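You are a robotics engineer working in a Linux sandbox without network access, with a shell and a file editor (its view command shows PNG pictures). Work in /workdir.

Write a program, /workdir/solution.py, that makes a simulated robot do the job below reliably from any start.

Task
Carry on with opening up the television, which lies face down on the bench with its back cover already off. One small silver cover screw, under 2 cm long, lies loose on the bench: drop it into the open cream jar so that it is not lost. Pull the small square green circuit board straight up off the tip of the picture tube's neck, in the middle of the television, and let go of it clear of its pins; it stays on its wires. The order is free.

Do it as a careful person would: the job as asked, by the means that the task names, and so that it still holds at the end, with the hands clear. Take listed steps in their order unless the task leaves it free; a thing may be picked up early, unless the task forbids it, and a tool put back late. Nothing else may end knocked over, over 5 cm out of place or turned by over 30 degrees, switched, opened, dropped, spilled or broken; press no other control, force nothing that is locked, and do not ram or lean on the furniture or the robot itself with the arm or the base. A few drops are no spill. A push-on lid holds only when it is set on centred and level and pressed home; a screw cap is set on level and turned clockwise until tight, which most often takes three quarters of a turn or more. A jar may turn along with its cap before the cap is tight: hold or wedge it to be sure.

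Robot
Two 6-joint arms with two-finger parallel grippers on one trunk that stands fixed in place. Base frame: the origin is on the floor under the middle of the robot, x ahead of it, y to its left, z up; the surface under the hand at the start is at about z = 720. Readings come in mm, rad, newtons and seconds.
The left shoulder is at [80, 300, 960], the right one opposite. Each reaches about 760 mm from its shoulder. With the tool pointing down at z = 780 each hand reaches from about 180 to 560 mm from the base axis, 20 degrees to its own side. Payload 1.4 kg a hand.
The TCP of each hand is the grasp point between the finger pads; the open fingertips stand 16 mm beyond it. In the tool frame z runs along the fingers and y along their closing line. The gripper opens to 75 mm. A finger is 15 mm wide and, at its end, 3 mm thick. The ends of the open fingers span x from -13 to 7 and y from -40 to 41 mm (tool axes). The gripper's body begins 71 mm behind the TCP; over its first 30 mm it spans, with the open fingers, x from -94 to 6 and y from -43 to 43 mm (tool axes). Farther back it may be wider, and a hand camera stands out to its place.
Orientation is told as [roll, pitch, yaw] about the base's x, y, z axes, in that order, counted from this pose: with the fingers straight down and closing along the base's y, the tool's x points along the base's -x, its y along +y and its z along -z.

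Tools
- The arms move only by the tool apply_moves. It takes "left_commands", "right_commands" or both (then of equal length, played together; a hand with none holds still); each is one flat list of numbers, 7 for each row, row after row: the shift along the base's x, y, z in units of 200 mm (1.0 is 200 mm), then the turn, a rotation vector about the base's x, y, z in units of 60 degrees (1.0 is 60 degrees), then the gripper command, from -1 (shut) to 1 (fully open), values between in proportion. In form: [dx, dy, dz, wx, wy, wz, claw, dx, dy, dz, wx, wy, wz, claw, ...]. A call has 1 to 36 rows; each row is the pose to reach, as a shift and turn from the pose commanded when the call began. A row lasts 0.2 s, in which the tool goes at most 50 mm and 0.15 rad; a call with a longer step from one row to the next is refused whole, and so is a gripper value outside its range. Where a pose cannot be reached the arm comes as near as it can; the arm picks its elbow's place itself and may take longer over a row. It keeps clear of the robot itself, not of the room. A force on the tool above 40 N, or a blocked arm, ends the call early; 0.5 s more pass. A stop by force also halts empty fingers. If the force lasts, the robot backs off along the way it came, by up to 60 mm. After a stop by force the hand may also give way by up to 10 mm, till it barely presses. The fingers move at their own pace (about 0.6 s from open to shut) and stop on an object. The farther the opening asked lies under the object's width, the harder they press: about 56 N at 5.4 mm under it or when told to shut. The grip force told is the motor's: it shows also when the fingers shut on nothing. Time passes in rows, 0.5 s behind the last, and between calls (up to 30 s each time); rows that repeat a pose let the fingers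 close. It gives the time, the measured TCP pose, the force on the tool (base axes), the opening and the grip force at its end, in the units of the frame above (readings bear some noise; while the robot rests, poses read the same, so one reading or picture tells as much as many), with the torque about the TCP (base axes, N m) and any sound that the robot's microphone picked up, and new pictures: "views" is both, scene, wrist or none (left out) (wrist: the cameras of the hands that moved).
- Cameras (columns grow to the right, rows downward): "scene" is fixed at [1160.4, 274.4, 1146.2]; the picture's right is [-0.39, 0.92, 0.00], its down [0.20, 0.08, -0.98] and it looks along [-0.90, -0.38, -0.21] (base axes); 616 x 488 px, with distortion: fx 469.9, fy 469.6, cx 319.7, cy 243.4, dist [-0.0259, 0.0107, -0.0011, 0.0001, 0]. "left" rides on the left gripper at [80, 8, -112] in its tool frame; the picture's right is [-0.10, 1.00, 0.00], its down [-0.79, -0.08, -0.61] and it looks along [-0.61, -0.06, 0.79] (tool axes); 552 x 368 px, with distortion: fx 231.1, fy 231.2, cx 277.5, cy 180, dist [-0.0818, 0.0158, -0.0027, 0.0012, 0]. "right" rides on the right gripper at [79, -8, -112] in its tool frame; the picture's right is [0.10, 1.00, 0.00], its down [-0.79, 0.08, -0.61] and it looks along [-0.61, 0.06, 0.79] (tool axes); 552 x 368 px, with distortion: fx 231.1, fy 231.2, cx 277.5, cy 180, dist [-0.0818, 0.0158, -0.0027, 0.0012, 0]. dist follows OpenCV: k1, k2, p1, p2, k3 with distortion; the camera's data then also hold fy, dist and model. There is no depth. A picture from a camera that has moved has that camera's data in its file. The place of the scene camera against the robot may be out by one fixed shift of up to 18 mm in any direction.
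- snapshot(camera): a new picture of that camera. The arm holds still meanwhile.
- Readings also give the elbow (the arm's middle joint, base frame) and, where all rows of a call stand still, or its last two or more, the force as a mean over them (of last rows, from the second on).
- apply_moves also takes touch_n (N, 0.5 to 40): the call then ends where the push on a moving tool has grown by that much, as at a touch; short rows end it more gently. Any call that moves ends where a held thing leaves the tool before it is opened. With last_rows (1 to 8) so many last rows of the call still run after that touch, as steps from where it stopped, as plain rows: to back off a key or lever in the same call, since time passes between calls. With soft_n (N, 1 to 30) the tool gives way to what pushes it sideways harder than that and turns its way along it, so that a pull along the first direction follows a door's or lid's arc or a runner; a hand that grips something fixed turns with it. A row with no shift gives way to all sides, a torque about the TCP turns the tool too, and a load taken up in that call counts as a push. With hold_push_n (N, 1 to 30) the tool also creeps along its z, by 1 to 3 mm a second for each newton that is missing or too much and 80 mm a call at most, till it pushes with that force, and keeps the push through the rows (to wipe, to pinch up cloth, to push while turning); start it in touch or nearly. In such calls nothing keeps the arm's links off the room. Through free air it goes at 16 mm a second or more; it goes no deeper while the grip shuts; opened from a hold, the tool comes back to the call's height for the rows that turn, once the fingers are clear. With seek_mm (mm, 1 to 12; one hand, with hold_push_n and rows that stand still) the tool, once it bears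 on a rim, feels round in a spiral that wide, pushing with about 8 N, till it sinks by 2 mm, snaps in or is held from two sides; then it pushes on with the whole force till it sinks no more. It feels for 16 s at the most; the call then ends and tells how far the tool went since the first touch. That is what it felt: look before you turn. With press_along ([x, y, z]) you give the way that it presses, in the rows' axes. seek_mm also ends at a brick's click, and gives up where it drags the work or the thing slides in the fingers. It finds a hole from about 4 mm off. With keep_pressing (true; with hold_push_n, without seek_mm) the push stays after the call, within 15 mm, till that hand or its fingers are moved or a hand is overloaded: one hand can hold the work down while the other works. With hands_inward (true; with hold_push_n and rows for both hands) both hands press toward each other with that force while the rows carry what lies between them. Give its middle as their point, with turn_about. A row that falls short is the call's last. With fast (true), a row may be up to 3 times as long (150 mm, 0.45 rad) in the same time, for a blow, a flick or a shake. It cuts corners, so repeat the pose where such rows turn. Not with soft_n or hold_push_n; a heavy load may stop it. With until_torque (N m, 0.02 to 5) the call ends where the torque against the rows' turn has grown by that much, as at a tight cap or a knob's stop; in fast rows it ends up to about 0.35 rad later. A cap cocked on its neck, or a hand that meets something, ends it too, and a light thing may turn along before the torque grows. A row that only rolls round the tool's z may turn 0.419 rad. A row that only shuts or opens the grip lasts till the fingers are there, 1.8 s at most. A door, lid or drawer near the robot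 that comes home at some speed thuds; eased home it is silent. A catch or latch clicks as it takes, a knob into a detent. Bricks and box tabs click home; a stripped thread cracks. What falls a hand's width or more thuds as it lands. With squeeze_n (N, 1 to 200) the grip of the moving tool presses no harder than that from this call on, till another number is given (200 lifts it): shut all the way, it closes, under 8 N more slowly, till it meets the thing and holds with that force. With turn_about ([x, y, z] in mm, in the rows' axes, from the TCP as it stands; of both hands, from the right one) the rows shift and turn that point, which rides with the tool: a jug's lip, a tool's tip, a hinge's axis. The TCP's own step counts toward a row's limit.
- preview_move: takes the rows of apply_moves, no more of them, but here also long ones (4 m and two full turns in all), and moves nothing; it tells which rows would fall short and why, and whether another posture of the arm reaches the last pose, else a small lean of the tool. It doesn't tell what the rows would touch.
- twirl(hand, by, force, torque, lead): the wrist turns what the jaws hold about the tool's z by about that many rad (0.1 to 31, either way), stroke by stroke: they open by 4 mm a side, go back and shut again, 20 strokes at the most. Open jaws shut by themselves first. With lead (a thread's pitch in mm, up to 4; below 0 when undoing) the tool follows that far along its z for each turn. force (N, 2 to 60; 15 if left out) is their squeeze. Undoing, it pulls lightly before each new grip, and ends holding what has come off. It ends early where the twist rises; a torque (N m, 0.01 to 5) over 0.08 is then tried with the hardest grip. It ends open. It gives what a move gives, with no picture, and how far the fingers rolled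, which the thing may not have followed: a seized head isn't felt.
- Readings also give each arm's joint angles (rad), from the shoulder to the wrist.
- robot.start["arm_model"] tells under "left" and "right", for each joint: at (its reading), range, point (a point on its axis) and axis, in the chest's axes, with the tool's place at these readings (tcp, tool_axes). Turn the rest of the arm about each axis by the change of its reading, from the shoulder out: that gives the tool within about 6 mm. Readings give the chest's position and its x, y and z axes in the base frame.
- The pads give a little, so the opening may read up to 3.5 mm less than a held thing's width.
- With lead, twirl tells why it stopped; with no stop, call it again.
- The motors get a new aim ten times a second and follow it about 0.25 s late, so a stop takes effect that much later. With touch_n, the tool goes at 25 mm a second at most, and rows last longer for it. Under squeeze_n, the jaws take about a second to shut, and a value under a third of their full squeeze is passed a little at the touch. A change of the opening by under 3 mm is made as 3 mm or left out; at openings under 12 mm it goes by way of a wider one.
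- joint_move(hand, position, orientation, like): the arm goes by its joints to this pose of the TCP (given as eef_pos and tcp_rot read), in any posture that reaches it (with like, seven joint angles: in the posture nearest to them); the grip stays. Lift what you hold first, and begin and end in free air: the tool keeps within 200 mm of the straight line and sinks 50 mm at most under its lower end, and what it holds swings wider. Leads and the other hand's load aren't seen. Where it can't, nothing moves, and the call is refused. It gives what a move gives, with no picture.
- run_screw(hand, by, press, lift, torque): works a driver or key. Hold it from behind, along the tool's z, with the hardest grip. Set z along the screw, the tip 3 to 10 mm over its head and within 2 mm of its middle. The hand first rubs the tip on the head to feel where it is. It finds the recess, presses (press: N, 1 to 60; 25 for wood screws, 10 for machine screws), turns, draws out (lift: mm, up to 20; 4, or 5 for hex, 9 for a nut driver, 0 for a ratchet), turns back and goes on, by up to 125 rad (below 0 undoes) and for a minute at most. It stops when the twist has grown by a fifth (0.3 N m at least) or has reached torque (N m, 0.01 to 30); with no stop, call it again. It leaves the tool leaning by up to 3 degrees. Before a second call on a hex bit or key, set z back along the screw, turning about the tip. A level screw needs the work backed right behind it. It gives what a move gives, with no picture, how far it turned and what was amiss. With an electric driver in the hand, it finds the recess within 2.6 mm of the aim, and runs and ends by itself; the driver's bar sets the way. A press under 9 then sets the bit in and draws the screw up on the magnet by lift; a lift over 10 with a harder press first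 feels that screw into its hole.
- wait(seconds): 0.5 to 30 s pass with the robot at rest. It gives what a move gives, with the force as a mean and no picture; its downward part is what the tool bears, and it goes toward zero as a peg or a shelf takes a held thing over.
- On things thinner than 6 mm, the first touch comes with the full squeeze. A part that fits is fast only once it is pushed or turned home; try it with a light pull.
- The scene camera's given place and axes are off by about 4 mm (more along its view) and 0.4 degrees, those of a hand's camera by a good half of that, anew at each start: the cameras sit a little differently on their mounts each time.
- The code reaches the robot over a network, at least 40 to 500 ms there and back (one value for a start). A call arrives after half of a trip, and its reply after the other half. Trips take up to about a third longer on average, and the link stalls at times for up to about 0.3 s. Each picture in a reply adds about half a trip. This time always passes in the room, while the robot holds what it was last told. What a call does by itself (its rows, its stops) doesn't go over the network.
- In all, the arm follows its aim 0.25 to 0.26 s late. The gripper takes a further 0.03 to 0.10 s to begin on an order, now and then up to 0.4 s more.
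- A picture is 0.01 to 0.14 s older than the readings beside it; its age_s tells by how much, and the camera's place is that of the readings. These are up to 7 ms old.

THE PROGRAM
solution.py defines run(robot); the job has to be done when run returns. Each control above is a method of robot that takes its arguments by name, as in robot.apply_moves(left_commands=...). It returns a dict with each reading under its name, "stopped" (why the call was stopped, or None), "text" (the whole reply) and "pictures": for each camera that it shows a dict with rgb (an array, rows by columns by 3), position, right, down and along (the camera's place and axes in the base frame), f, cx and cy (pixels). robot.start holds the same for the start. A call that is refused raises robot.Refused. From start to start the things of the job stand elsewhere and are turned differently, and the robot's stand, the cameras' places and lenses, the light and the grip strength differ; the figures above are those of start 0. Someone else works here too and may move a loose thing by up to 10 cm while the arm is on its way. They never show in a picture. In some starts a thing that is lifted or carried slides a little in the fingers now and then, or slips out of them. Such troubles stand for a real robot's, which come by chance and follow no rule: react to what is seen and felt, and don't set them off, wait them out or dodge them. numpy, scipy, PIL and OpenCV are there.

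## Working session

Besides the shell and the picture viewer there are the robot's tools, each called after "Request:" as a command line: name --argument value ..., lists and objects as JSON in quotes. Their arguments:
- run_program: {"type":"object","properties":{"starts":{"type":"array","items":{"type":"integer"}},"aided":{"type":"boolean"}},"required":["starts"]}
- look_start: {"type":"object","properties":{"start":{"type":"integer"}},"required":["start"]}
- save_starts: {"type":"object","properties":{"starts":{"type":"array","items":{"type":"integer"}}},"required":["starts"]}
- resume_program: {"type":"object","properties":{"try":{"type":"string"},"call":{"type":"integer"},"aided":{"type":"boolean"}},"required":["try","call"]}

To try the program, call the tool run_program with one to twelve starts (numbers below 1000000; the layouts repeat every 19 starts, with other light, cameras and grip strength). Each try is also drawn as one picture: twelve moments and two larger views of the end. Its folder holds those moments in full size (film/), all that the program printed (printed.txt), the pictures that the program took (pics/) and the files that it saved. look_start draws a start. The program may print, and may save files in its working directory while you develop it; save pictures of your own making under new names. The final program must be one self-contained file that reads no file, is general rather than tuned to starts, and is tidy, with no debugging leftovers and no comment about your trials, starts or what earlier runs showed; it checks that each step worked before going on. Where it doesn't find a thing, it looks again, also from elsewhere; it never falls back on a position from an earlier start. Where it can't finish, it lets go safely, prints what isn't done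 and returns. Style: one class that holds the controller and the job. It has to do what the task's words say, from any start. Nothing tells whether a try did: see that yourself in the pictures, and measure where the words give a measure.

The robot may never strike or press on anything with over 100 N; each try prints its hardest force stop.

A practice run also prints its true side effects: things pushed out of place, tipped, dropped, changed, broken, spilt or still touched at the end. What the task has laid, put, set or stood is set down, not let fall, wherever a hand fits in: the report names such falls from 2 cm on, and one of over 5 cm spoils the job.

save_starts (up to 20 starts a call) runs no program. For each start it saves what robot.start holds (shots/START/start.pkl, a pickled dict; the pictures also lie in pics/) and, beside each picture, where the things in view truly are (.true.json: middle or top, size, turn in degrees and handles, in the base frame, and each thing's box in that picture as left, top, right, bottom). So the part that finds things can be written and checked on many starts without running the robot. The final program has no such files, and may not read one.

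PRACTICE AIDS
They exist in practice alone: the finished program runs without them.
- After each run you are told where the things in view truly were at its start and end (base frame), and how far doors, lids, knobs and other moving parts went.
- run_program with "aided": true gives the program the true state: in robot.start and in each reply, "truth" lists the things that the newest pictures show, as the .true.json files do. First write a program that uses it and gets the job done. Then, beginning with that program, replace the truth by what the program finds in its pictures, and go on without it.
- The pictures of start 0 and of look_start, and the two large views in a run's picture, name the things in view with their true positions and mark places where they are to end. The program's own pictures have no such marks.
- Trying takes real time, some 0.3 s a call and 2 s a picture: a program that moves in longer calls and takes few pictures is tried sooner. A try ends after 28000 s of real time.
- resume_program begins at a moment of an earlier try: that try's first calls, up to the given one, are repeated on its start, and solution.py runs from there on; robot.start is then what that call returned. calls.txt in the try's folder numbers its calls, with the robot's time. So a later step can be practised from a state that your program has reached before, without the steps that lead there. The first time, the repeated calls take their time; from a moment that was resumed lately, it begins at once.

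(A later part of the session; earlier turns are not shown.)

View /workdir/dev/m0.png

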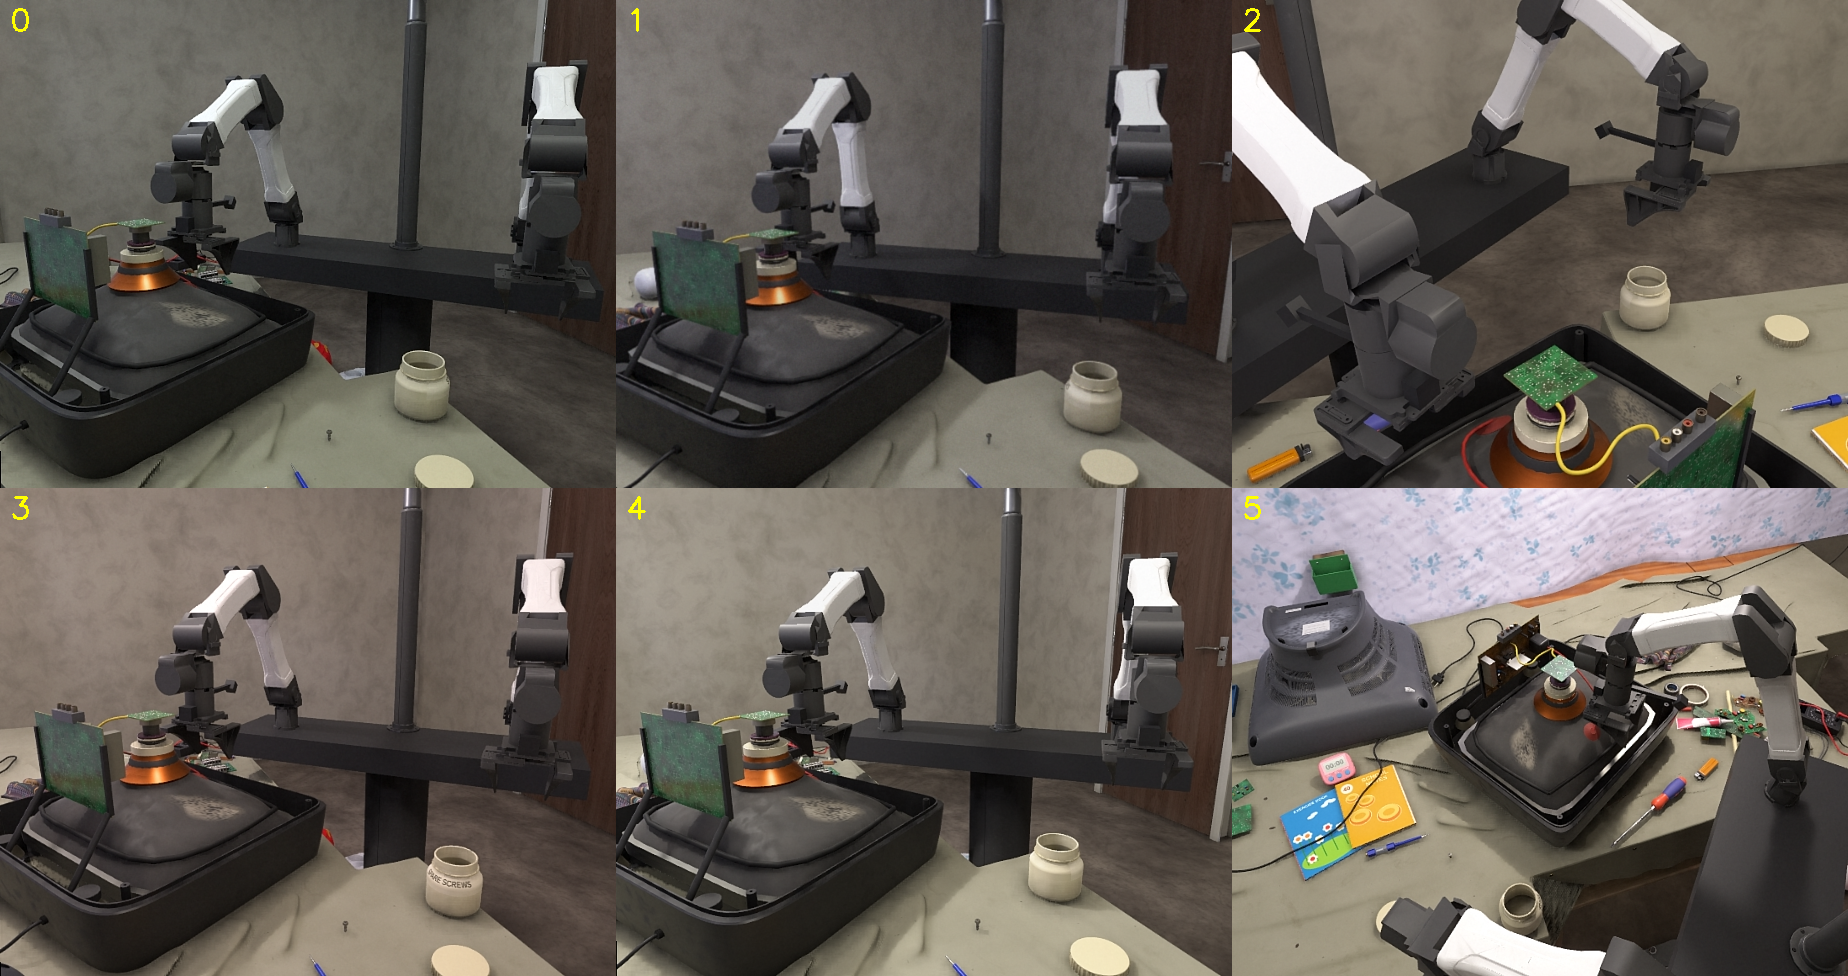

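View /workdir/dev/m1.png

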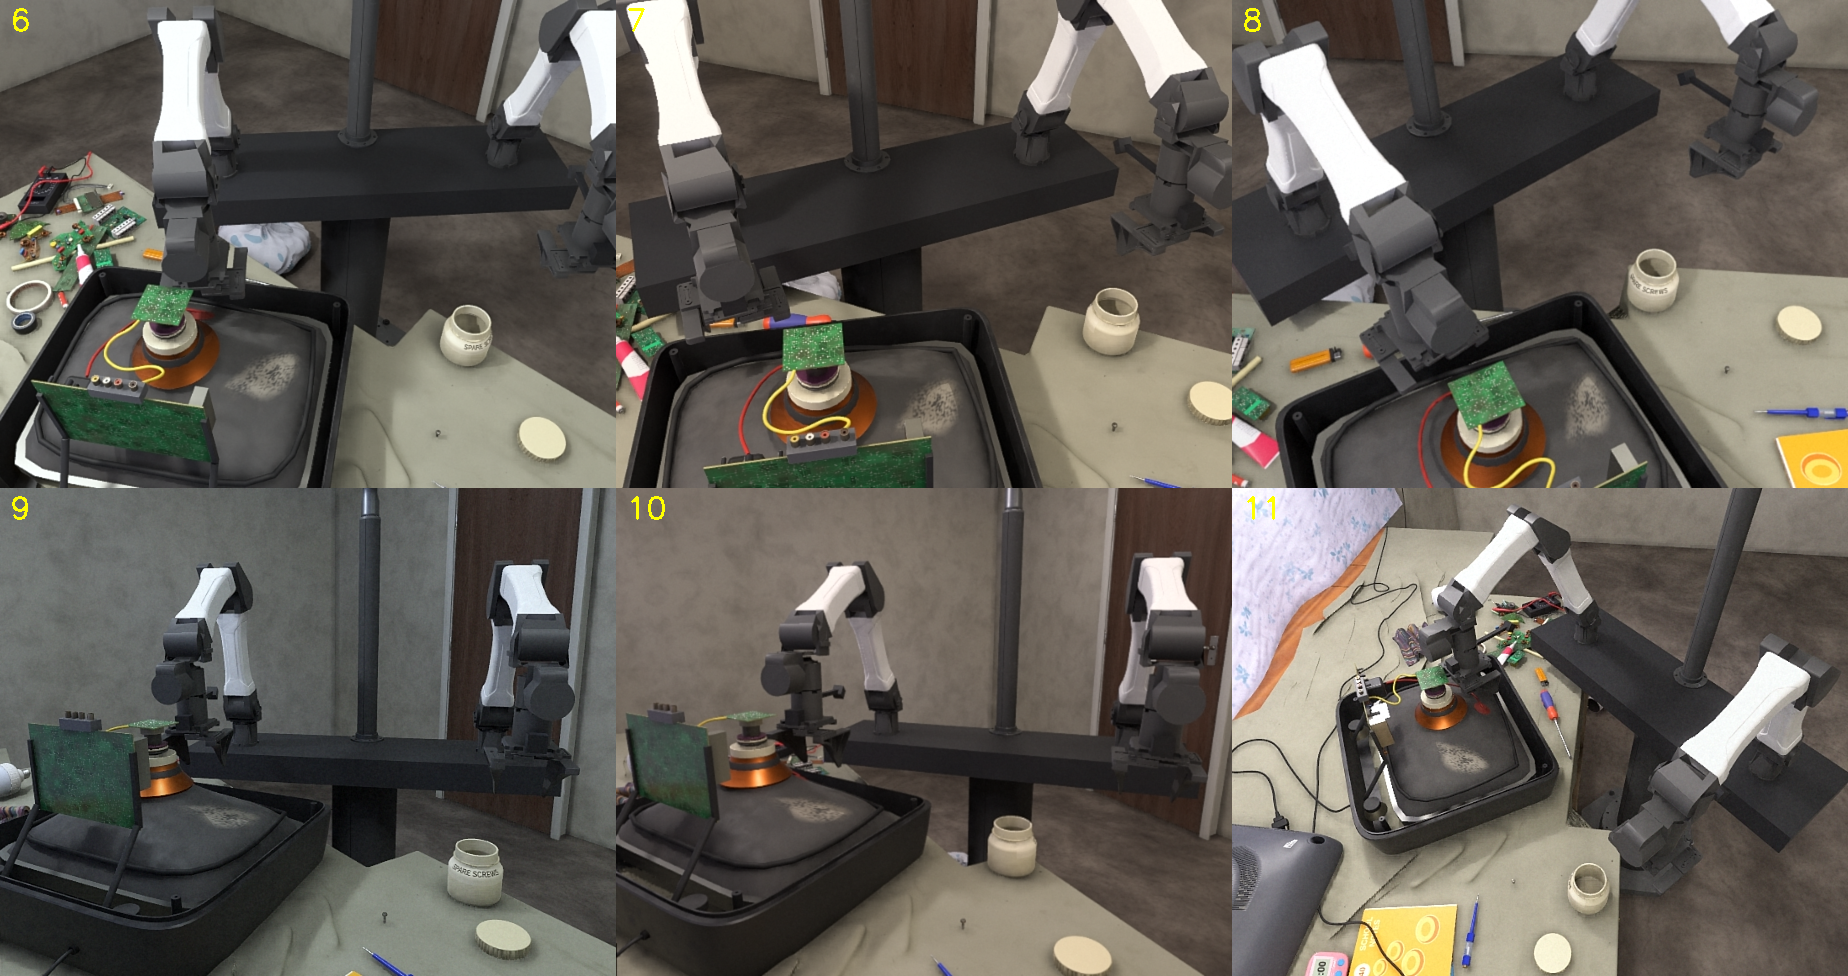

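View /workdir/dev/m2.png

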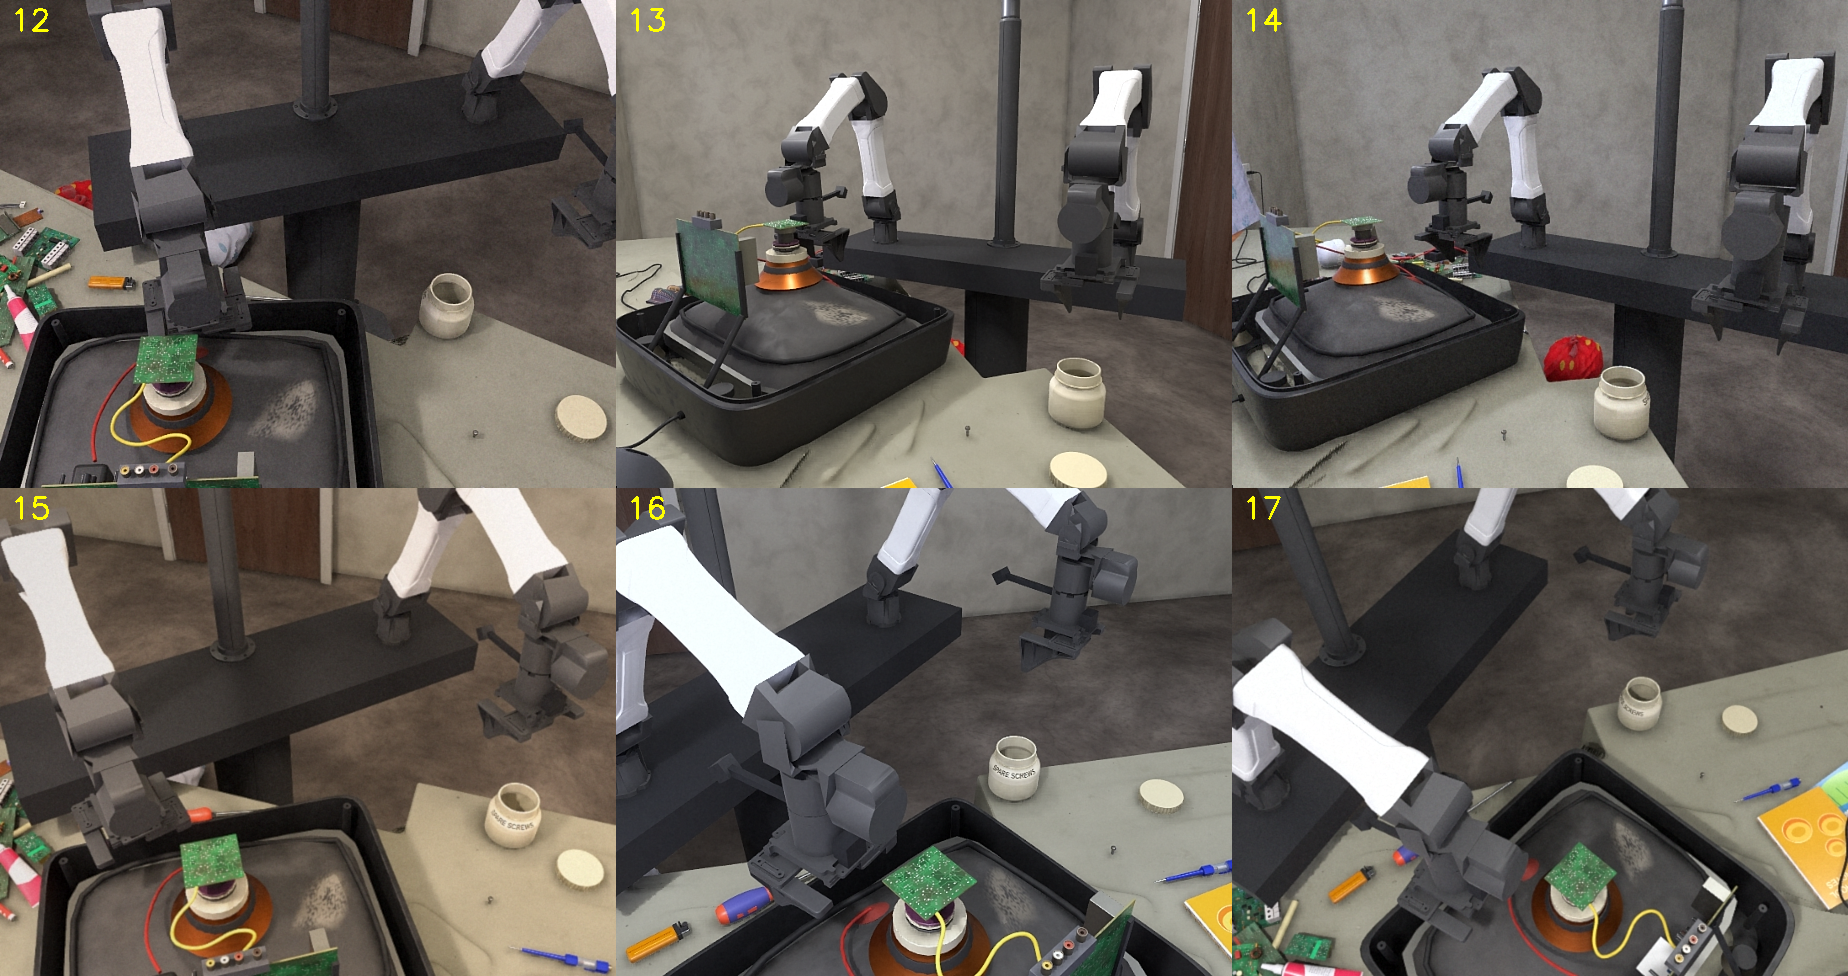

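```bash
cd /workdir; cat > dev/crop.py <<'E'
import pickle,numpy as np,cv2
def im(s,c='scene'): return pickle.load(open(f'shots/{s}/start.pkl','rb'))['pictures'][c]['rgb'][:,:,::-1]
def cr(s,x,y,w,h,k,c='scene'): return cv2.resize(im(s,c)[y:y+h,x:x+w],None,fx=k,fy=k,interpolation=cv2.INTER_CUBIC)
a=np.hstack([cr(13,50,180,200,150,4),cr(2,230,330,200,150,4)])
b=np.hstack([cr(16,360,50,200,150,4),cr(14,430,220,180,150,4),np.zeros((600,80,3),np.uint8)])
b=np.clip((b/255.)**0.6*255,0,255).astype(np.uint8)
cv2.imwrite('dev/a.png',np.vstack([a,b]))
E
python3 dev/crop.py
cat > dev/kin.py <<'E'
import numpy as np,pickle
from scipy.spatial.transform import Rotation as Rot
from scipy.optimize import least_squares
R0=np.diag([-1.,1,-1])
class Arm:
    def __init__(s,m,chest=np.array([0,0,960.])):
        s.idx=[0,1,3,4,5,6]
        s.at=np.array(m['at'])[s.idx];s.rng=np.array(m['range'])[s.idx]
        s.pt=np.array(m['point'])[s.idx]+chest;s.ax=np.array(m['axis'])[s.idx]
        s.ax/=np.linalg.norm(s.ax,axis=1)[:,None]
        s.tcp=np.array(m['tcp'])+chest;s.R=np.array(m['tool_axes']).T
    def fk(s,q,full=False):
        R=np.eye(3);t=np.zeros(3);P=[];A=[]
        for i in range(6):
            P.append(R@s.pt[i]+t);A.append(R@s.ax[i])
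            r=Rot.from_rotvec(s.ax[i]*(q[i]-s.at[i])).as_matrix()
            t=t+R@(s.pt[i]-r@s.pt[i]);R=R@r
        if full: return R@s.tcp+t,R@s.R,np.array(P),np.array(A)
        return R@s.tcp+t,R@s.R
    def ik(s,p,R,q0=None):
        def f(q):
            a,b=s.fk(q);return np.r_[a-p,200*Rot.from_matrix(b@R.T).as_rotvec()]
        r=least_squares(f,s.at if q0 is None else q0,bounds=(s.rng[:,0],s.rng[:,1]))
        return r.x,np.linalg.norm(r.fun)
def ori(az,pitch,roll=0):
    return Rot.from_euler('z',az,degrees=True).as_matrix()@Rot.from_euler('y',-pitch,degrees=True).as_matrix()@R0@Rot.from_euler('z',roll,degrees=True).as_matrix()
if __name__=='__main__':
    np.set_printoptions(precision=2,suppress=True,linewidth=150)
    d=pickle.load(open('shots/0/start.pkl','rb'))
    L=Arm(d['arm_model']['left']);Rr=Arm(d['arm_model']['right'])
    for p in [(577,-305,990),(577,-305,1030),(577,-234,1030),(471,-270,990),(507,-376,990),(640,-220,900)]:
        print(p,[(pi,round(Rr.ik(np.array(p),ori(-14,pi))[1]),round(Rr.ik(np.array(p),ori(-14,pi))[0][2],2)) for pi in (0,15,25,35,45,60)])
    for p in [(650,85,733),(615,49,733),(580,14,733),(544,120,733)]:
      for az in (-80,-60,-40,-20,0,20,40):
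        print(p,az,[(pi,round(L.ik(np.array(p),ori(az,pi))[1]),float(round(L.ik(np.array(p),ori(az,pi))[0][2],2))) for pi in (20,30,35,40,45,50)])
E
python3 dev/kin.py | sed 's/np.float64//g'
```

```text
(577, -305, 990) [(0, 62, (0.37)), (15, 23, (0.24)), (25, 0, (0.5)), (35, 0, (1.08)), (45, 0, (1.41)), (60, 0, (1.79))]
(577, -305, 1030) [(0, 76, (0.4)), (15, 37, (0.25)), (25, 12, (0.24)), (35, 0, (0.83)), (45, 0, (1.24)), (60, 0, (1.67))]
(577, -234, 1030) [(0, 77, (0.39)), (15, 40, (0.25)), (25, 15, (0.24)), (35, 0, (0.72)), (45, 0, (1.17)), (60, 0, (1.6))]
(471, -270, 990) [(0, 14, (0.84)), (15, 0, (1.16)), (25, 0, (1.43)), (35, 0, (1.67)), (45, 0, (1.89)), (60, 0, (2.2))]
(507, -376, 990) [(0, 32, (0.65)), (15, 0, (0.8)), (25, 0, (1.2)), (35, 0, (1.5)), (45, 0, (1.76)), (60, 0, (2.09))]
(640, -220, 900) [(0, 76, (0.24)), (15, 39, (0.24)), (25, 14, (0.24)), (35, 0, (0.76)), (45, 0, (1.19)), (60, 0, (1.58))]
(650, 85, 733) -80 [(20, 45, 0.24), (30, 33, 0.24), (35, 27, 0.24), (40, 22, 0.24), (45, 17, 0.24), (50, 12, 0.24)]
(650, 85, 733) -60 [(20, 39, 0.24), (30, 19, 0.24), (35, 9, 0.24), (40, 0, 0.31), (45, 0, 0.71), (50, 0, 0.89)]
(650, 85, 733) -40 [(20, 34, 0.24), (30, 10, 0.24), (35, 0, 0.49), (40, 0, 0.82), (45, 0, 1.02), (50, 0, 1.16)]
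(650, 85, 733) -20 [(20, 33, 0.24), (30, 6, 0.24), (35, 0, 0.64), (40, 0, 0.91), (45, 0, 1.09), (50, 0, 1.23)]
(650, 85, 733) 0 [(20, 34, 0.24), (30, 10, 0.24), (35, 0, 0.49), (40, 0, 0.82), (45, 0, 1.02), (50, 0, 1.16)]
(650, 85, 733) 20 [(20, 39, 0.24), (30, 19, 0.24), (35, 9, 0.24), (40, 0, 0.3), (45, 0, 0.7), (50, 0, 0.88)]
(650, 85, 733) 40 [(20, 45, 0.24), (30, 33, 0.24), (35, 27, 0.24), (40, 22, 0.24), (45, 17, 0.24), (50, 12, 0.24)]
(615, 49, 733) -80 [(20, 32, 0.24), (30, 18, 0.24), (35, 11, 0.24), (40, 5, 0.24), (45, 0, 0.41), (50, 0, 0.65)]
(615, 49, 733) -60 [(20, 25, 0.24), (30, 4, 0.24), (35, 0, 0.63), (40, 0, 0.86), (45, 0, 1.02), (50, 0, 1.15)]
(615, 49, 733) -40 [(20, 22, 0.24), (30, 0, 0.55), (35, 0, 0.87), (40, 0, 1.06), (45, 0, 1.22), (50, 0, 1.34)]
(615, 49, 733) -20 [(20, 21, 0.24), (30, 0, 0.61), (35, 0, 0.91), (40, 0, 1.1), (45, 0, 1.25), (50, 0, 1.37)]
(615, 49, 733) 0 [(20, 23, 0.24), (30, 0, 0.41), (35, 0, 0.8), (40, 0, 1.0), (45, 0, 1.16), (50, 0, 1.28)]
(615, 49, 733) 20 [(20, 28, 0.24), (30, 9, 0.24), (35, 1, 0.24), (40, 0, 0.68), (45, 0, 0.87), (50, 0, 1.0)]
(615, 49, 733) 40 [(20, 35, 0.24), (30, 25, 0.24), (35, 20, 0.24), (40, 16, 0.24), (45, 12, 0.24), (50, 8, 0.24)]
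(580, 14, 733) -80 [(20, 20, 0.24), (30, 4, 0.24), (35, 0, 0.52), (40, 0, 0.74), (45, 0, 0.89), (50, 0, 1.0)]
(580, 14, 733) -60 [(20, 14, 0.24), (30, 0, 0.69), (35, 0, 0.92), (40, 0, 1.09), (45, 0, 1.22), (50, 0, 1.33)]
(580, 14, 733) -40 [(20, 11, 0.24), (30, 0, 0.84), (35, 0, 1.06), (40, 0, 1.22), (45, 0, 1.36), (50, 0, 1.47)]
(580, 14, 733) -20 [(20, 11, 0.24), (30, 0, 0.85), (35, 0, 1.07), (40, 0, 1.23), (45, 0, 1.36), (50, 0, 1.47)]
(580, 14, 733) 0 [(20, 14, 0.24), (30, 0, 0.72), (35, 0, 0.95), (40, 0, 1.11), (45, 0, 1.25), (50, 0, 1.35)]
(580, 14, 733) 20 [(20, 19, 0.24), (30, 3, 0.24), (35, 0, 0.61), (40, 0, 0.81), (45, 0, 0.95), (50, 0, 1.06)]
(580, 14, 733) 40 [(20, 27, 0.24), (30, 19, 0.24), (35, 15, 0.24), (40, 12, 0.24), (45, 9, 0.24), (50, 7, 0.24)]
(544, 120, 733) -80 [(20, 0, 1.03), (30, 0, 1.21), (35, 0, 1.28), (40, 0, 1.34), (45, 0, 1.39), (50, 0, 1.44)]
(544, 120, 733) -60 [(20, 0, 1.14), (30, 0, 1.39), (35, 0, 1.49), (40, 0, 1.58), (45, 0, 1.66), (50, 0, 1.73)]
(544, 120, 733) -40 [(20, 0, 1.2), (30, 0, 1.49), (35, 0, 1.61), (40, 0, 1.71), (45, 0, 1.8), (50, 0, 1.88)]
(544, 120, 733) -20 [(20, 0, 1.22), (30, 0, 1.52), (35, 0, 1.64), (40, 0, 1.75), (45, 0, 1.85), (50, 0, 1.93)]
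(544, 120, 733) 0 [(20, 0, 1.2), (30, 0, 1.48), (35, 0, 1.6), (40, 0, 1.71), (45, 0, 1.8), (50, 0, 1.88)]
(544, 120, 733) 20 [(20, 0, 1.14), (30, 0, 1.38), (35, 0, 1.48), (40, 0, 1.57), (45, 0, 1.65), (50, 0, 1.72)]
(544, 120, 733) 40 [(20, 0, 1.03), (30, 0, 1.2), (35, 0, 1.27), (40, 0, 1.33), (45, 0, 1.38), (50, 0, 1.42)]
```

View /workdir/dev/a.png

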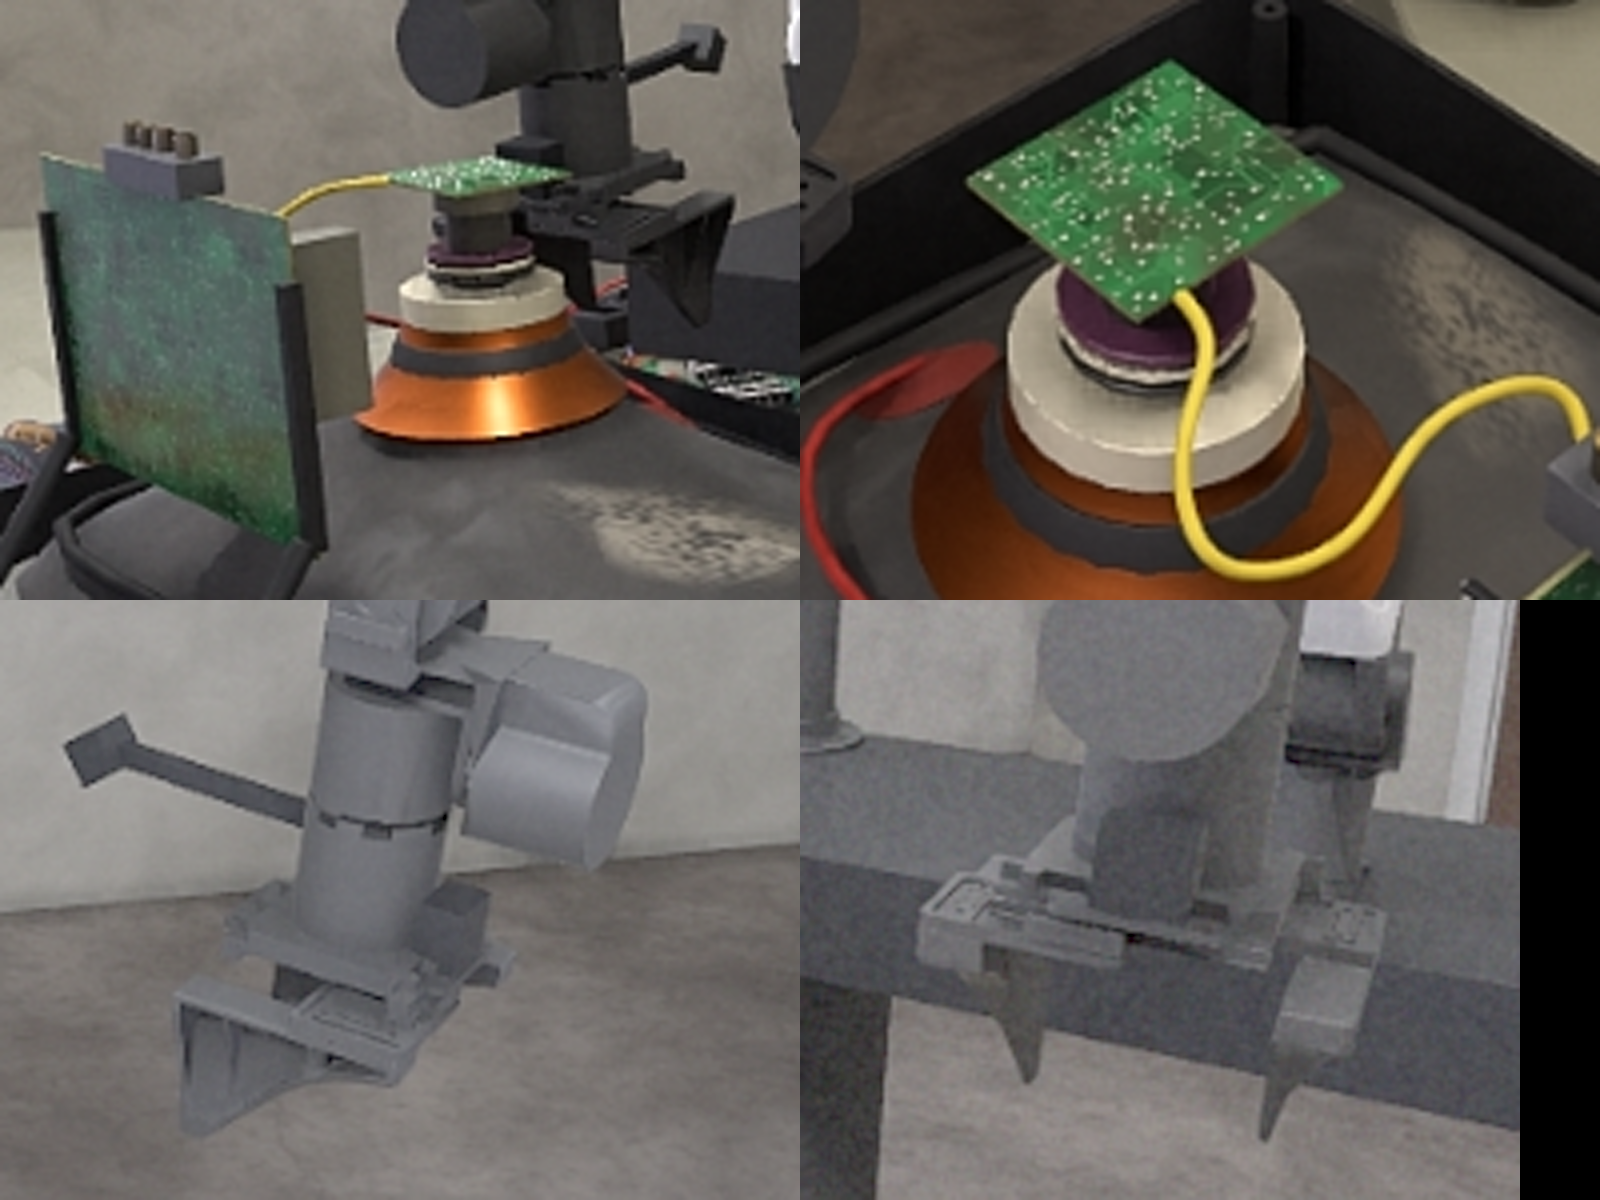

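```bash
cd /workdir; cat > dev/base.py <<'E'
import numpy as np,pickle,os,sys
from scipy.spatial.transform import Rotation as Rot
R0=np.diag([-1.,1,-1])
np.set_printoptions(precision=2,suppress=True,linewidth=170)
def ori(az,pitch,roll=0):
    return Rot.from_euler('z',az,degrees=True).as_matrix()@Rot.from_euler('y',-pitch,degrees=True).as_matrix()@R0@Rot.from_euler('z',roll,degrees=True).as_matrix()
class B:
    def __init__(s,robot):
        s.r=robot;s.s=robot.start;s.claw={'left':1,'right':1};s.log=[];s.truth={}
        s.take(robot.start,'start')
    def take(s,rep,tag=''):
        s.s={**s.s,**rep};s.log.append((tag,rep))
        for t in rep.get('truth',[]) or []:
            if isinstance(t,dict): s.truth[t['name']]=t
        return rep
    def pose(s,h):
        return np.array(s.s[h+'_eef_pos']),Rot.from_euler('xyz',s.s[h+'_tcp_rot']).as_matrix()@R0
    def rel(s,h,d,w=(0,0,0),claw=None,step=30,hold=1,tag='',**kw):
        d=np.array(d,float);w=np.array(w,float)
        if claw is not None: s.claw[h]=claw
        n=int(max(1,np.ceil(np.linalg.norm(d)/step),np.ceil(np.linalg.norm(w)/0.12)))
        rows=[]
        for i in list(range(1,n+1))+[n]*hold: rows+=list(d*i/n/200)+list(w*i/n/np.radians(60))+[s.claw[h]]
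        kw.setdefault('views','none')
        rep=s.take(s.r.apply_moves(**{h+'_commands':[float(x) for x in rows]},**kw),tag)
        if rep['stopped']: print('STOP',rep['stopped'])
        return rep
    def go(s,h,p,R,it=1,**kw):
        for k in range(it):
            p0,Q=s.pose(h)
            rep=s.rel(h,np.array(p)-p0,Rot.from_matrix(R@Q.T).as_rotvec(),**kw)
            p1,Q=s.pose(h)
            print(h,'go',np.array(p),'err',p1-p,np.degrees(Rot.from_matrix(Q@R.T).as_rotvec()),'F',rep[h+'_ft_force'],'t',rep['t'])
        return rep
    def snap(s,c,tag=''):
        rep=s.r.snapshot(camera=c);s.take(rep,tag);s.log[-1]=(tag,dict(s.s,pictures=rep['pictures']));return rep
    def save(s,n='log.pkl'):
        pickle.dump([(t,{k:v for k,v in r.items() if k not in('left','right','scene')}) for t,r in s.log],open(n,'wb'))
E
cat > solution.py <<'E'
import sys,os
sys.path.insert(0,'/workdir/dev')
print(os.getcwd(),os.path.exists('/workdir/dev'))
from base import *
def run(robot):
    b=B(robot)
    print([x for x in dir(robot) if not x.startswith('_')])
    bd=np.array(b.truth['tube neck board']['centre']);sc=np.array(b.truth['cover screw']['centre'])
    p,R=b.pose('right')
    r=b.go('right',p+[-60,0,20],R);print(r['text']);print(r.keys())
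    b.go('right',p+[-60,0,170],ori(0,10))
    r=b.snap('right');print(r['text']);print(r.keys())
    for d,pi in [((-90,22,90),15),((-60,15,80),25),((-60,15,50),35),((0,0,60),35),((0,0,35),35)]:
        b.go('right',bd+d,ori(-14,pi),it=2);b.snap('right')
    b.snap('scene')
    for q,az,pi in [((400,200,950),-20,0),((450,150,930),-20,10),(sc+[-80,30,170],-20,25),(sc+[-30,30,140],-40,35),(sc+[-10,20,110],-50,40),(sc+[-10,20,50],-50,40)]:
        b.go('left',q,ori(az,pi),it=2);b.snap('left')
    b.snap('scene')
    b.save()
E
```

```text
(no output)
```

Request:
run_program --starts '[0]' --aided true

```text
start 0: the program ran to its end; ended at 32 s after 38 calls; force stops 0; side effects: none; picture: runs/003_start0/film.png
truly, at the start (base frame, mm): cover screw middle [615.0, 49.0, 728.0], turned -45.0 degrees; screw jar top [477.0, 151.0, 724.0], turned -130.0 degrees; tube neck board middle [542.0, -340.0, 987.0], turned -104.0 degrees; tube television middle [561.0, -345.0, 878.0], turned -104.0 degrees; cream plastic jar middle [477.0, 151.0, 761.0], turned -130.0 degrees; cross-head screwdriver middle [264.0, -249.0, 733.0], turned 69.0 degrees; neck board wires middle [621.0, -370.0, 979.0]; jar lid middle [636.0, 212.0, 727.0], turned -135.0 degrees; blue mains tester middle [735.0, 77.0, 727.0], turned -132.0 degrees; terminal circuit board middle [52.0, -548.0, 731.0], turned -41.0 degrees
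truly, at the end (base frame, mm): cover screw middle [615.0, 49.0, 728.0], turned -45.0 degrees; screw jar top [477.0, 151.0, 724.0], turned -130.0 degrees; tube neck board middle [542.0, -340.0, 987.0], turned -104.0 degrees; neck board wires middle [621.0, -370.0, 979.0]; cream plastic jar middle [477.0, 151.0, 761.0], turned -130.0 degrees; jar lid middle [636.0, 212.0, 727.0], turned -135.0 degrees; blue mains tester middle [735.0, 77.0, 727.0], turned -132.0 degrees; tube television middle [561.0, -345.0, 878.0], turned -104.0 degrees; yellow notebook middle [853.0, 20.0, 725.0], turned -125.0 degrees; yellow notebook cover middle [854.0, 21.0, 728.0], turned to -0.0 degrees (shut 0.0, open 180.0); blue notebook middle [913.0, 127.0, 722.0], turned -117.0 degrees; blue notebook cover middle [914.0, 128.0, 725.0], turned to -0.0 degrees (shut 0.0, open 180.0); timer start key middle [962.0, -15.0, 743.0], slid to -0.0 (shut 0.0, open 2.0); timer second key middle [973.0, 2.0, 743.0], slid to -0.0 (shut 0.0, open 2.0); timer minute key middle [984.0, 19.0, 743.0], slid to -0.0 (shut 0.0, open 2.0); pink kitchen timer middle [995.0, -12.0, 743.0], turned -123.0 degrees
truly, parts that move: yellow notebook cover turns from 0 (shut) to 180 (open) degrees: -0 at the start, -0 to -0 on the way, -0 at the end; blue notebook cover turns from 0 (shut) to 180 (open) degrees: -0 at the start, -0 to -0 on the way, -0 at the end; timer start key slides from 0 (shut) to 2 (open) mm: -0 at the start, -0 to -0 on the way, -0 at the end; timer second key slides from 0 (shut) to 2 (open) mm: -0 at the start, -0 to -0 on the way, -0 at the end; timer minute key slides from 0 (shut) to 2 (open) mm: -0 at the start, -0 to -0 on the way, -0 at the end
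joint angles', 'left_elbow', 'right_eef_pos', 'right_tcp_rot', 'right_ft_force', 'right_ft_torque', 'right_finger_gap', 'right_grip_force', 'right_joint angles', 'right_elbow', "right joints allow a turn about the tool's z of", 'chest position', 'chest axes', 'truth', 'pictures'])
right go [ 334.8 -301.1 1054.7] err [-1.7  0.9 -3.4] [-0.    0.6   0.23] F [-2.7, 0.0, -4.0] t 3.4
taken
dict_keys(['stopped', 'text', 'taken', 'truth', 'pictures'])
right go [ 452. -318. 1077.] err [-38.9   7.7  -3.7] [0.38 0.73 4.49] F [-6.2, 1.3, -5.1] t 4.9
right go [ 452. -318. 1077.] err [-30.3   5.8  -5.2] [-0.    0.52  3.37] F [-5.9, 1.3, -4.9] t 5.7
right go [ 482. -325. 1067.] err [-1.4 -1.3 -0.1] [0.35 0.35 0.25] F [-4.3, -0.2, -4.0] t 7.2
right go [ 482. -325. 1067.] err [ 1.9 -1.9  1.1] [-0.17 -0.47 -0.41] F [-8.4, 0.2, -7.0] t 8.4
right go [ 482. -325. 1037.] err [ 3.5  0.2 -1.9] [ 0.15  0.19 -0.14] F [2.8, -0.2, 1.7] t 9.8
right go [ 482. -325. 1037.] err [ 0.   0.6 -1.8] [ 0.15  0.19 -0.14] F [5.0, 0.1, 2.5] t 10.8
right go [ 542. -340. 1047.] err [-3.4  0.5  4.1] [-0.31 -0.64 -0.37] F [-5.5, 1.4, -3.6] t 12.3
right go [ 542. -340. 1047.] err [-0.3  1.2 -0.1] [-0.19 -0.2   0.38] F [-4.3, 0.9, -1.8] t 13.3
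right go [ 542. -340. 1022.] err [ 0.8 -1.9 -3.5] [-0.06  0.95 -0.  ] F [3.6, -0.4, 1.3] t 14.4
right go [ 542. -340. 1022.] err [ 1.6 -0.9 -3.3] [-0.05  0.18  0.13] F [4.9, 0.4, 1.8] t 15.4
left go [400 200 950] err [-0.3  0.5  3.3] [-0.13 -0.69  0.41] F [-3.9, 1.9, -1.9] t 17.5
left go [400 200 950] err [-0.4  0.6 -0.7] [-0.01  0.31  0.12] F [-4.7, 1.5, -1.2] t 18.5
left go [450 150 930] err [-0.6  0.9 -0.5] [ 0.06  0.5  -0.53] F [-4.7, 2.5, -1.6] t 20.0
left go [450 150 930] err [ 0.5 -0.9 -0.6] [ 0.03  0.08 -0.11] F [-2.6, 2.2, -0.8] t 21.1
left go [535.  79. 898.] err [1.1 0.3 2.4] [-0.15 -0.11 -0.27] F [-2.5, 1.0, -0.8] t 22.8
left go [535.  79. 898.] err [ 1.1 -0.9  1.1] [-0.11 -0.31  0.12] F [0.5, 0.5, 1.2] t 23.8
left go [585.  79. 868.] err [-2.7 -0.3 -1.1] [ 0.54 -0.23  0.8 ] F [-2.9, 0.5, 0.9] t 25.5
left go [585.  79. 868.] err [ 1.2 -1.8 -0.5] [-0.04 -0.2  -0.33] F [-8.5, 2.1, -0.6] t 26.5
left go [605.  69. 838.] err [-1.2  0.9  0. ] [ 0.17  0.43 -0.09] F [-4.6, 0.7, 0.4] t 27.8
left go [605.  69. 838.] err [2.1 0.  1. ] [-0.1  -0.31 -0.04] F [1.3, -1.1, 1.2] t 28.8
left go [605.  69. 778.] err [ 2.4 -0.8  3.7] [-0.16 -0.42 -0.01] F [-0.1, -0.8, 2.3] t 30.4
left go [605.  69. 778.] err [ 0.1  0.2 -0.5] [ 0.01  0.   -0.08] F [-3.8, 1.0, 1.9] t 31.4
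```

```bash
cd /workdir; ls runs/003_start0 runs/003_start0/pics; head -c 2500 runs/003_start0/printed.txt; head -12 runs/003_start0/calls.txt
```

```text
runs/003_start0:
calls.txt
film
film.png
log.pkl
pics
printed.txt
solution.py

runs/003_start0/pics:
000_left.json
000_left.png
000_right.json
000_right.png
000_scene.json
000_scene.png
003_right.json
003_right.png
007_right.json
007_right.png
010_right.json
010_right.png
014_right.json
014_right.png
017_right.json
017_right.png
020_right.json
020_right.png
021_scene.json
021_scene.png
024_left.json
024_left.png
028_left.json
028_left.png
031_left.json
031_left.png
035_left.json
035_left.png
038_left.json
038_left.png
041_left.json
041_left.png
042_scene.json
042_scene.png
/workdir/runs/003_start0 True
['Refused', 'start']
right go [ 334.8 -301.1  904.7] err [ 3.2 -0.7 -1.1] [-0.   -0.   -0.11] F [6.2, -0.1, 0.5] t 1.4
t: 1.4
left_eef_pos: [397.3, 302.5, 885.6]
left_tcp_rot: [0.007, -0.002, -0.002]
left_ft_force: [0.3, 0.0, 0.1]
left_ft_torque: [-0.01, 0.0, 0.02]
left_finger_gap: 75.0
left_grip_force: 0.1
left_joint angles: [-0.003, 0.466, 0.0, 1.627, 1.047, 1.578, -0.005]
left_elbow: [198.1, 300.0, 1195.9]
right_eef_pos: [338.0, -301.8, 903.6]
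right_tcp_rot: [0.0, 0.008, 0.0]
right_ft_force: [6.2, -0.1, 0.5]
right_ft_torque: [-0.05, 0.02, -0.03]
right_finger_gap: 75.0
right_grip_force: 0.0
right_joint angles: [-0.005, 0.239, 0.0, 1.866, 1.045, 1.571, -0.005]
right_elbow: [142.9, -300.0, 1216.0]
right joints allow a turn about the tool's z of: [2.094, -2.094]
chest position: [0.1, 0.1, 960.0]
chest axes: [[1.0, 0.0, 0.0], [0.0, 1.0, 0.0], [0.0, 0.0, 1.0]]
dict_keys(['stopped', 'text', 't', 'left_eef_pos', 'left_tcp_rot', 'left_ft_force', 'left_ft_torque', 'left_finger_gap', 'left_grip_force', 'left_joint angles', 'left_elbow', 'right_eef_pos', 'right_tcp_rot', 'right_ft_force', 'right_ft_torque', 'right_finger_gap', 'right_grip_force', 'right_joint angles', 'right_elbow', "right joints allow a turn about the tool's z of", 'chest position', 'chest axes', 'truth', 'pictures'])
right go [ 334.8 -301.1 1054.7] err [-1.7  0.9 -3.4] [-0.    0.6   0.23] F [-2.7, 0.0, -4.0] t 3.4
taken
dict_keys(['stopped', 'text', 'taken', 'truth', 'pictures'])
right go [ 452. -318. 1077.] err [-38.9   7.7  -3.7] [0.38 0.73 4.49] F [-6.2, 1.3, -5.1] t 4.9
right go [ 452. -318. 1077.] err [-30.3   5.8  -5.2] [-0.    0.52  3.37] F [-5.9, 1.3, -4.9] t 5.7
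right go [ 482. -325. 1067.] err [-1.4 -1.3 -0.1] [0.35 0.35 0.25] F [-4.3, -0.2, -4.0] t 7.2
right go [ 482. -325. 1067.] err [ 1.9 -1.9  1.1] [-0.17 -0.47 -0.41] F [-8.4, 0.2, -7.0] t 8.4
right go [ 482. -325. 1037.] err [ 3.5  0.2 -1.9] [ 0.15  0.19 -0.14] F [2.8, -0.2, 1.7] t 9.8
right go [ 482. -325. 1037.] err [ 0.   0.6 -1.8] [ 0.15  0.19 -0.14] F [5.0, 0.1, 2.5] t 10.8
right go [ 542. -340. 1047.] err [-3.4  0.5  4.1] [-0.31 -0.64 -0.37] F [-5.5, 1.4, -3.6] t 12.3
right go [ 542. -340. 1047.] err [-0.3  1.2 -0.1] [-0.19 -0.2   0.38] F [-4.3, 0.9, -1.8] t 13.3
right go [ 542. -340. 1022.] err [ 0.8 -1.9 -3.5] [-0.06  0.95 -0.  ] F [3.6, -0.4, 1.3] t 14.4
right go [ 542. -340. 1022.] err [ 1.6 -0.9 -3.3] [-0.05  0.18  0.13] F [4.9, 0.4, 1.8] t 15.4
left go [400 200 950] err [-0.3  0.5  3.3] [-01 1.4 s apply_moves
2 3.4 s apply_moves
3 3.5 s snapshot
4 4.9 s apply_moves
5 5.7 s apply_moves
6 5.8 s snapshot
7 7.2 s apply_moves
8 8.4 s apply_moves
9 8.5 s snapshot
10 9.8 s apply_moves
11 10.8 s apply_moves
12 10.9 s snapshot
```

View /workdir/runs/003_start0/film.png

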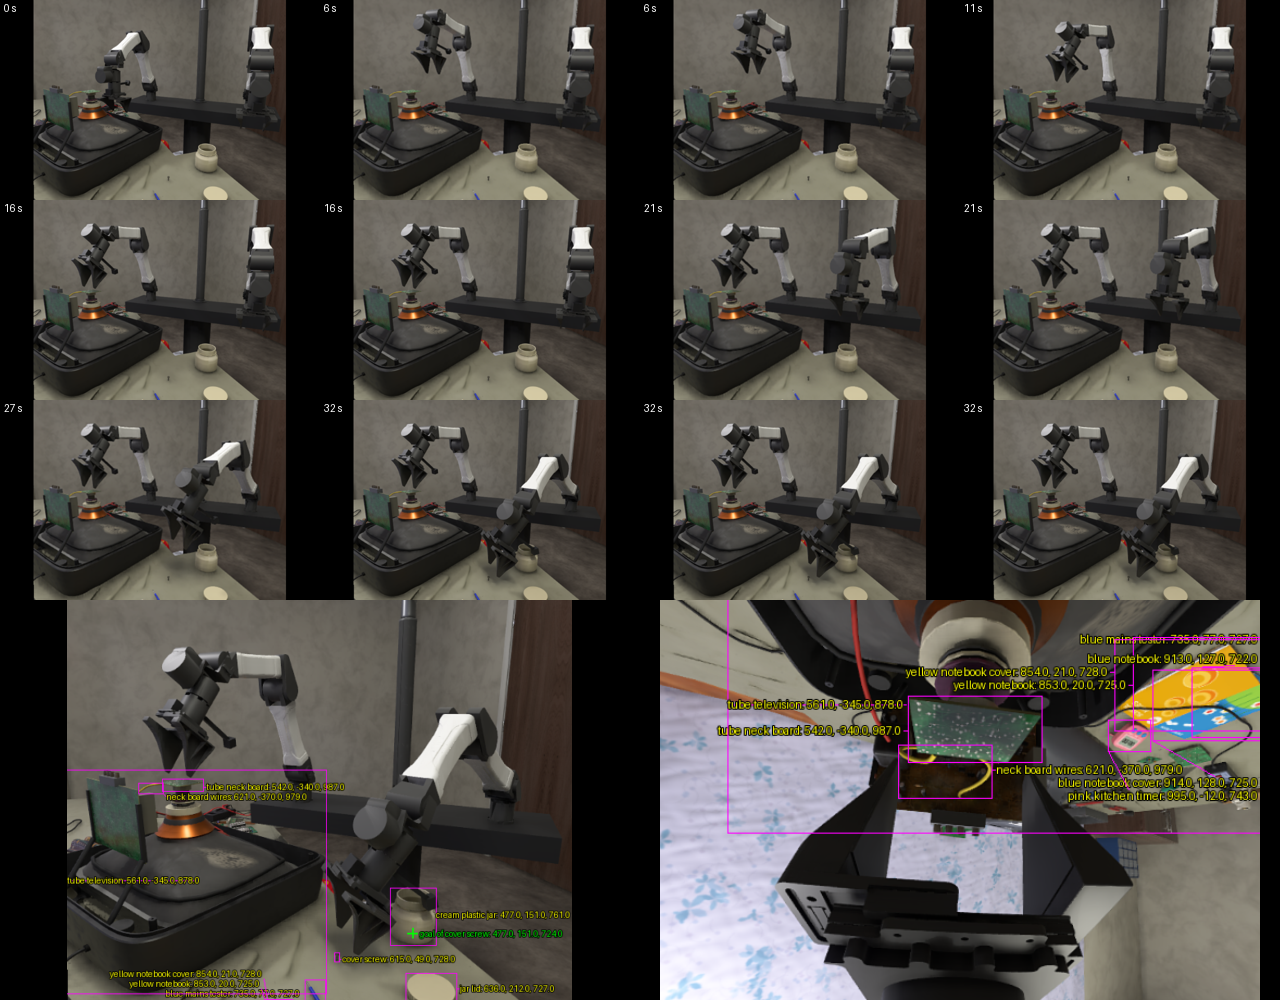

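```bash
cd /workdir; cat > dev/vis.py <<'E'
import pickle,numpy as np,cv2,sys
from scipy.spatial.transform import Rotation as Rot
np.set_printoptions(precision=2,suppress=True,linewidth=170)
def KD(p): return np.array([[p['f'],0,p['cx']],[0,p['fy'],p['cy']],[0,0,1.]]),np.array(p['dist'],float)
def axes(p): return np.array([p['right'],p['down'],p['along']])
def proj(p,X):
    K,D=KD(p);Xc=(np.atleast_2d(X)-p['position'])@axes(p).T
    return cv2.projectPoints(Xc.astype(float),np.zeros(3),np.zeros(3),K,D)[0][:,0]
def pics(run,cam=None):
    out=[]
    for t,r in pickle.load(open(f'{run}/log.pkl','rb')):
        for c,p in (r.get('pictures') or {}).items():
            if cam in(None,c): out.append((t,c,p,r))
    return out
def grid(ims,n):
    h=max(i.shape[0] for i in ims);w=max(i.shape[1] for i in ims)
    ims=[np.pad(i,((0,h-i.shape[0]),(0,w-i.shape[1]),(0,0))) for i in ims]
    while len(ims)%n: ims.append(np.zeros_like(ims[0]))
    return np.vstack([np.hstack(ims[i:i+n]) for i in range(0,len(ims),n)])
E
cat > dev/t1.py <<'E'
from vis import *
ims=[]
c=np.array([542,-340,994.]);a=np.radians(-104);u=np.array([np.cos(a),np.sin(a),0]);v=np.array([-u[1],u[0],0])
P=[c+i*32*u+j*30*v for i in(-1,1) for j in(-1,1)]+[[615,49,720],[615,49,737],[477,151,803],[636,212,735]]
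for cam in('right','left'):
  for t,c,p,r in pics('../runs/003_start0',cam)[1:]:
    im=p['rgb'][:,:,::-1].copy()
    for x in proj(p,np.array(P)):
        if abs(x).max()<1e4: cv2.circle(im,tuple(int(round(k)) for k in x),2,(255,0,255),-1)
    ims.append(im)
cv2.imwrite('a.png',grid(ims,3))
E
cd dev; python3 t1.py
```

```text
(no output)
```

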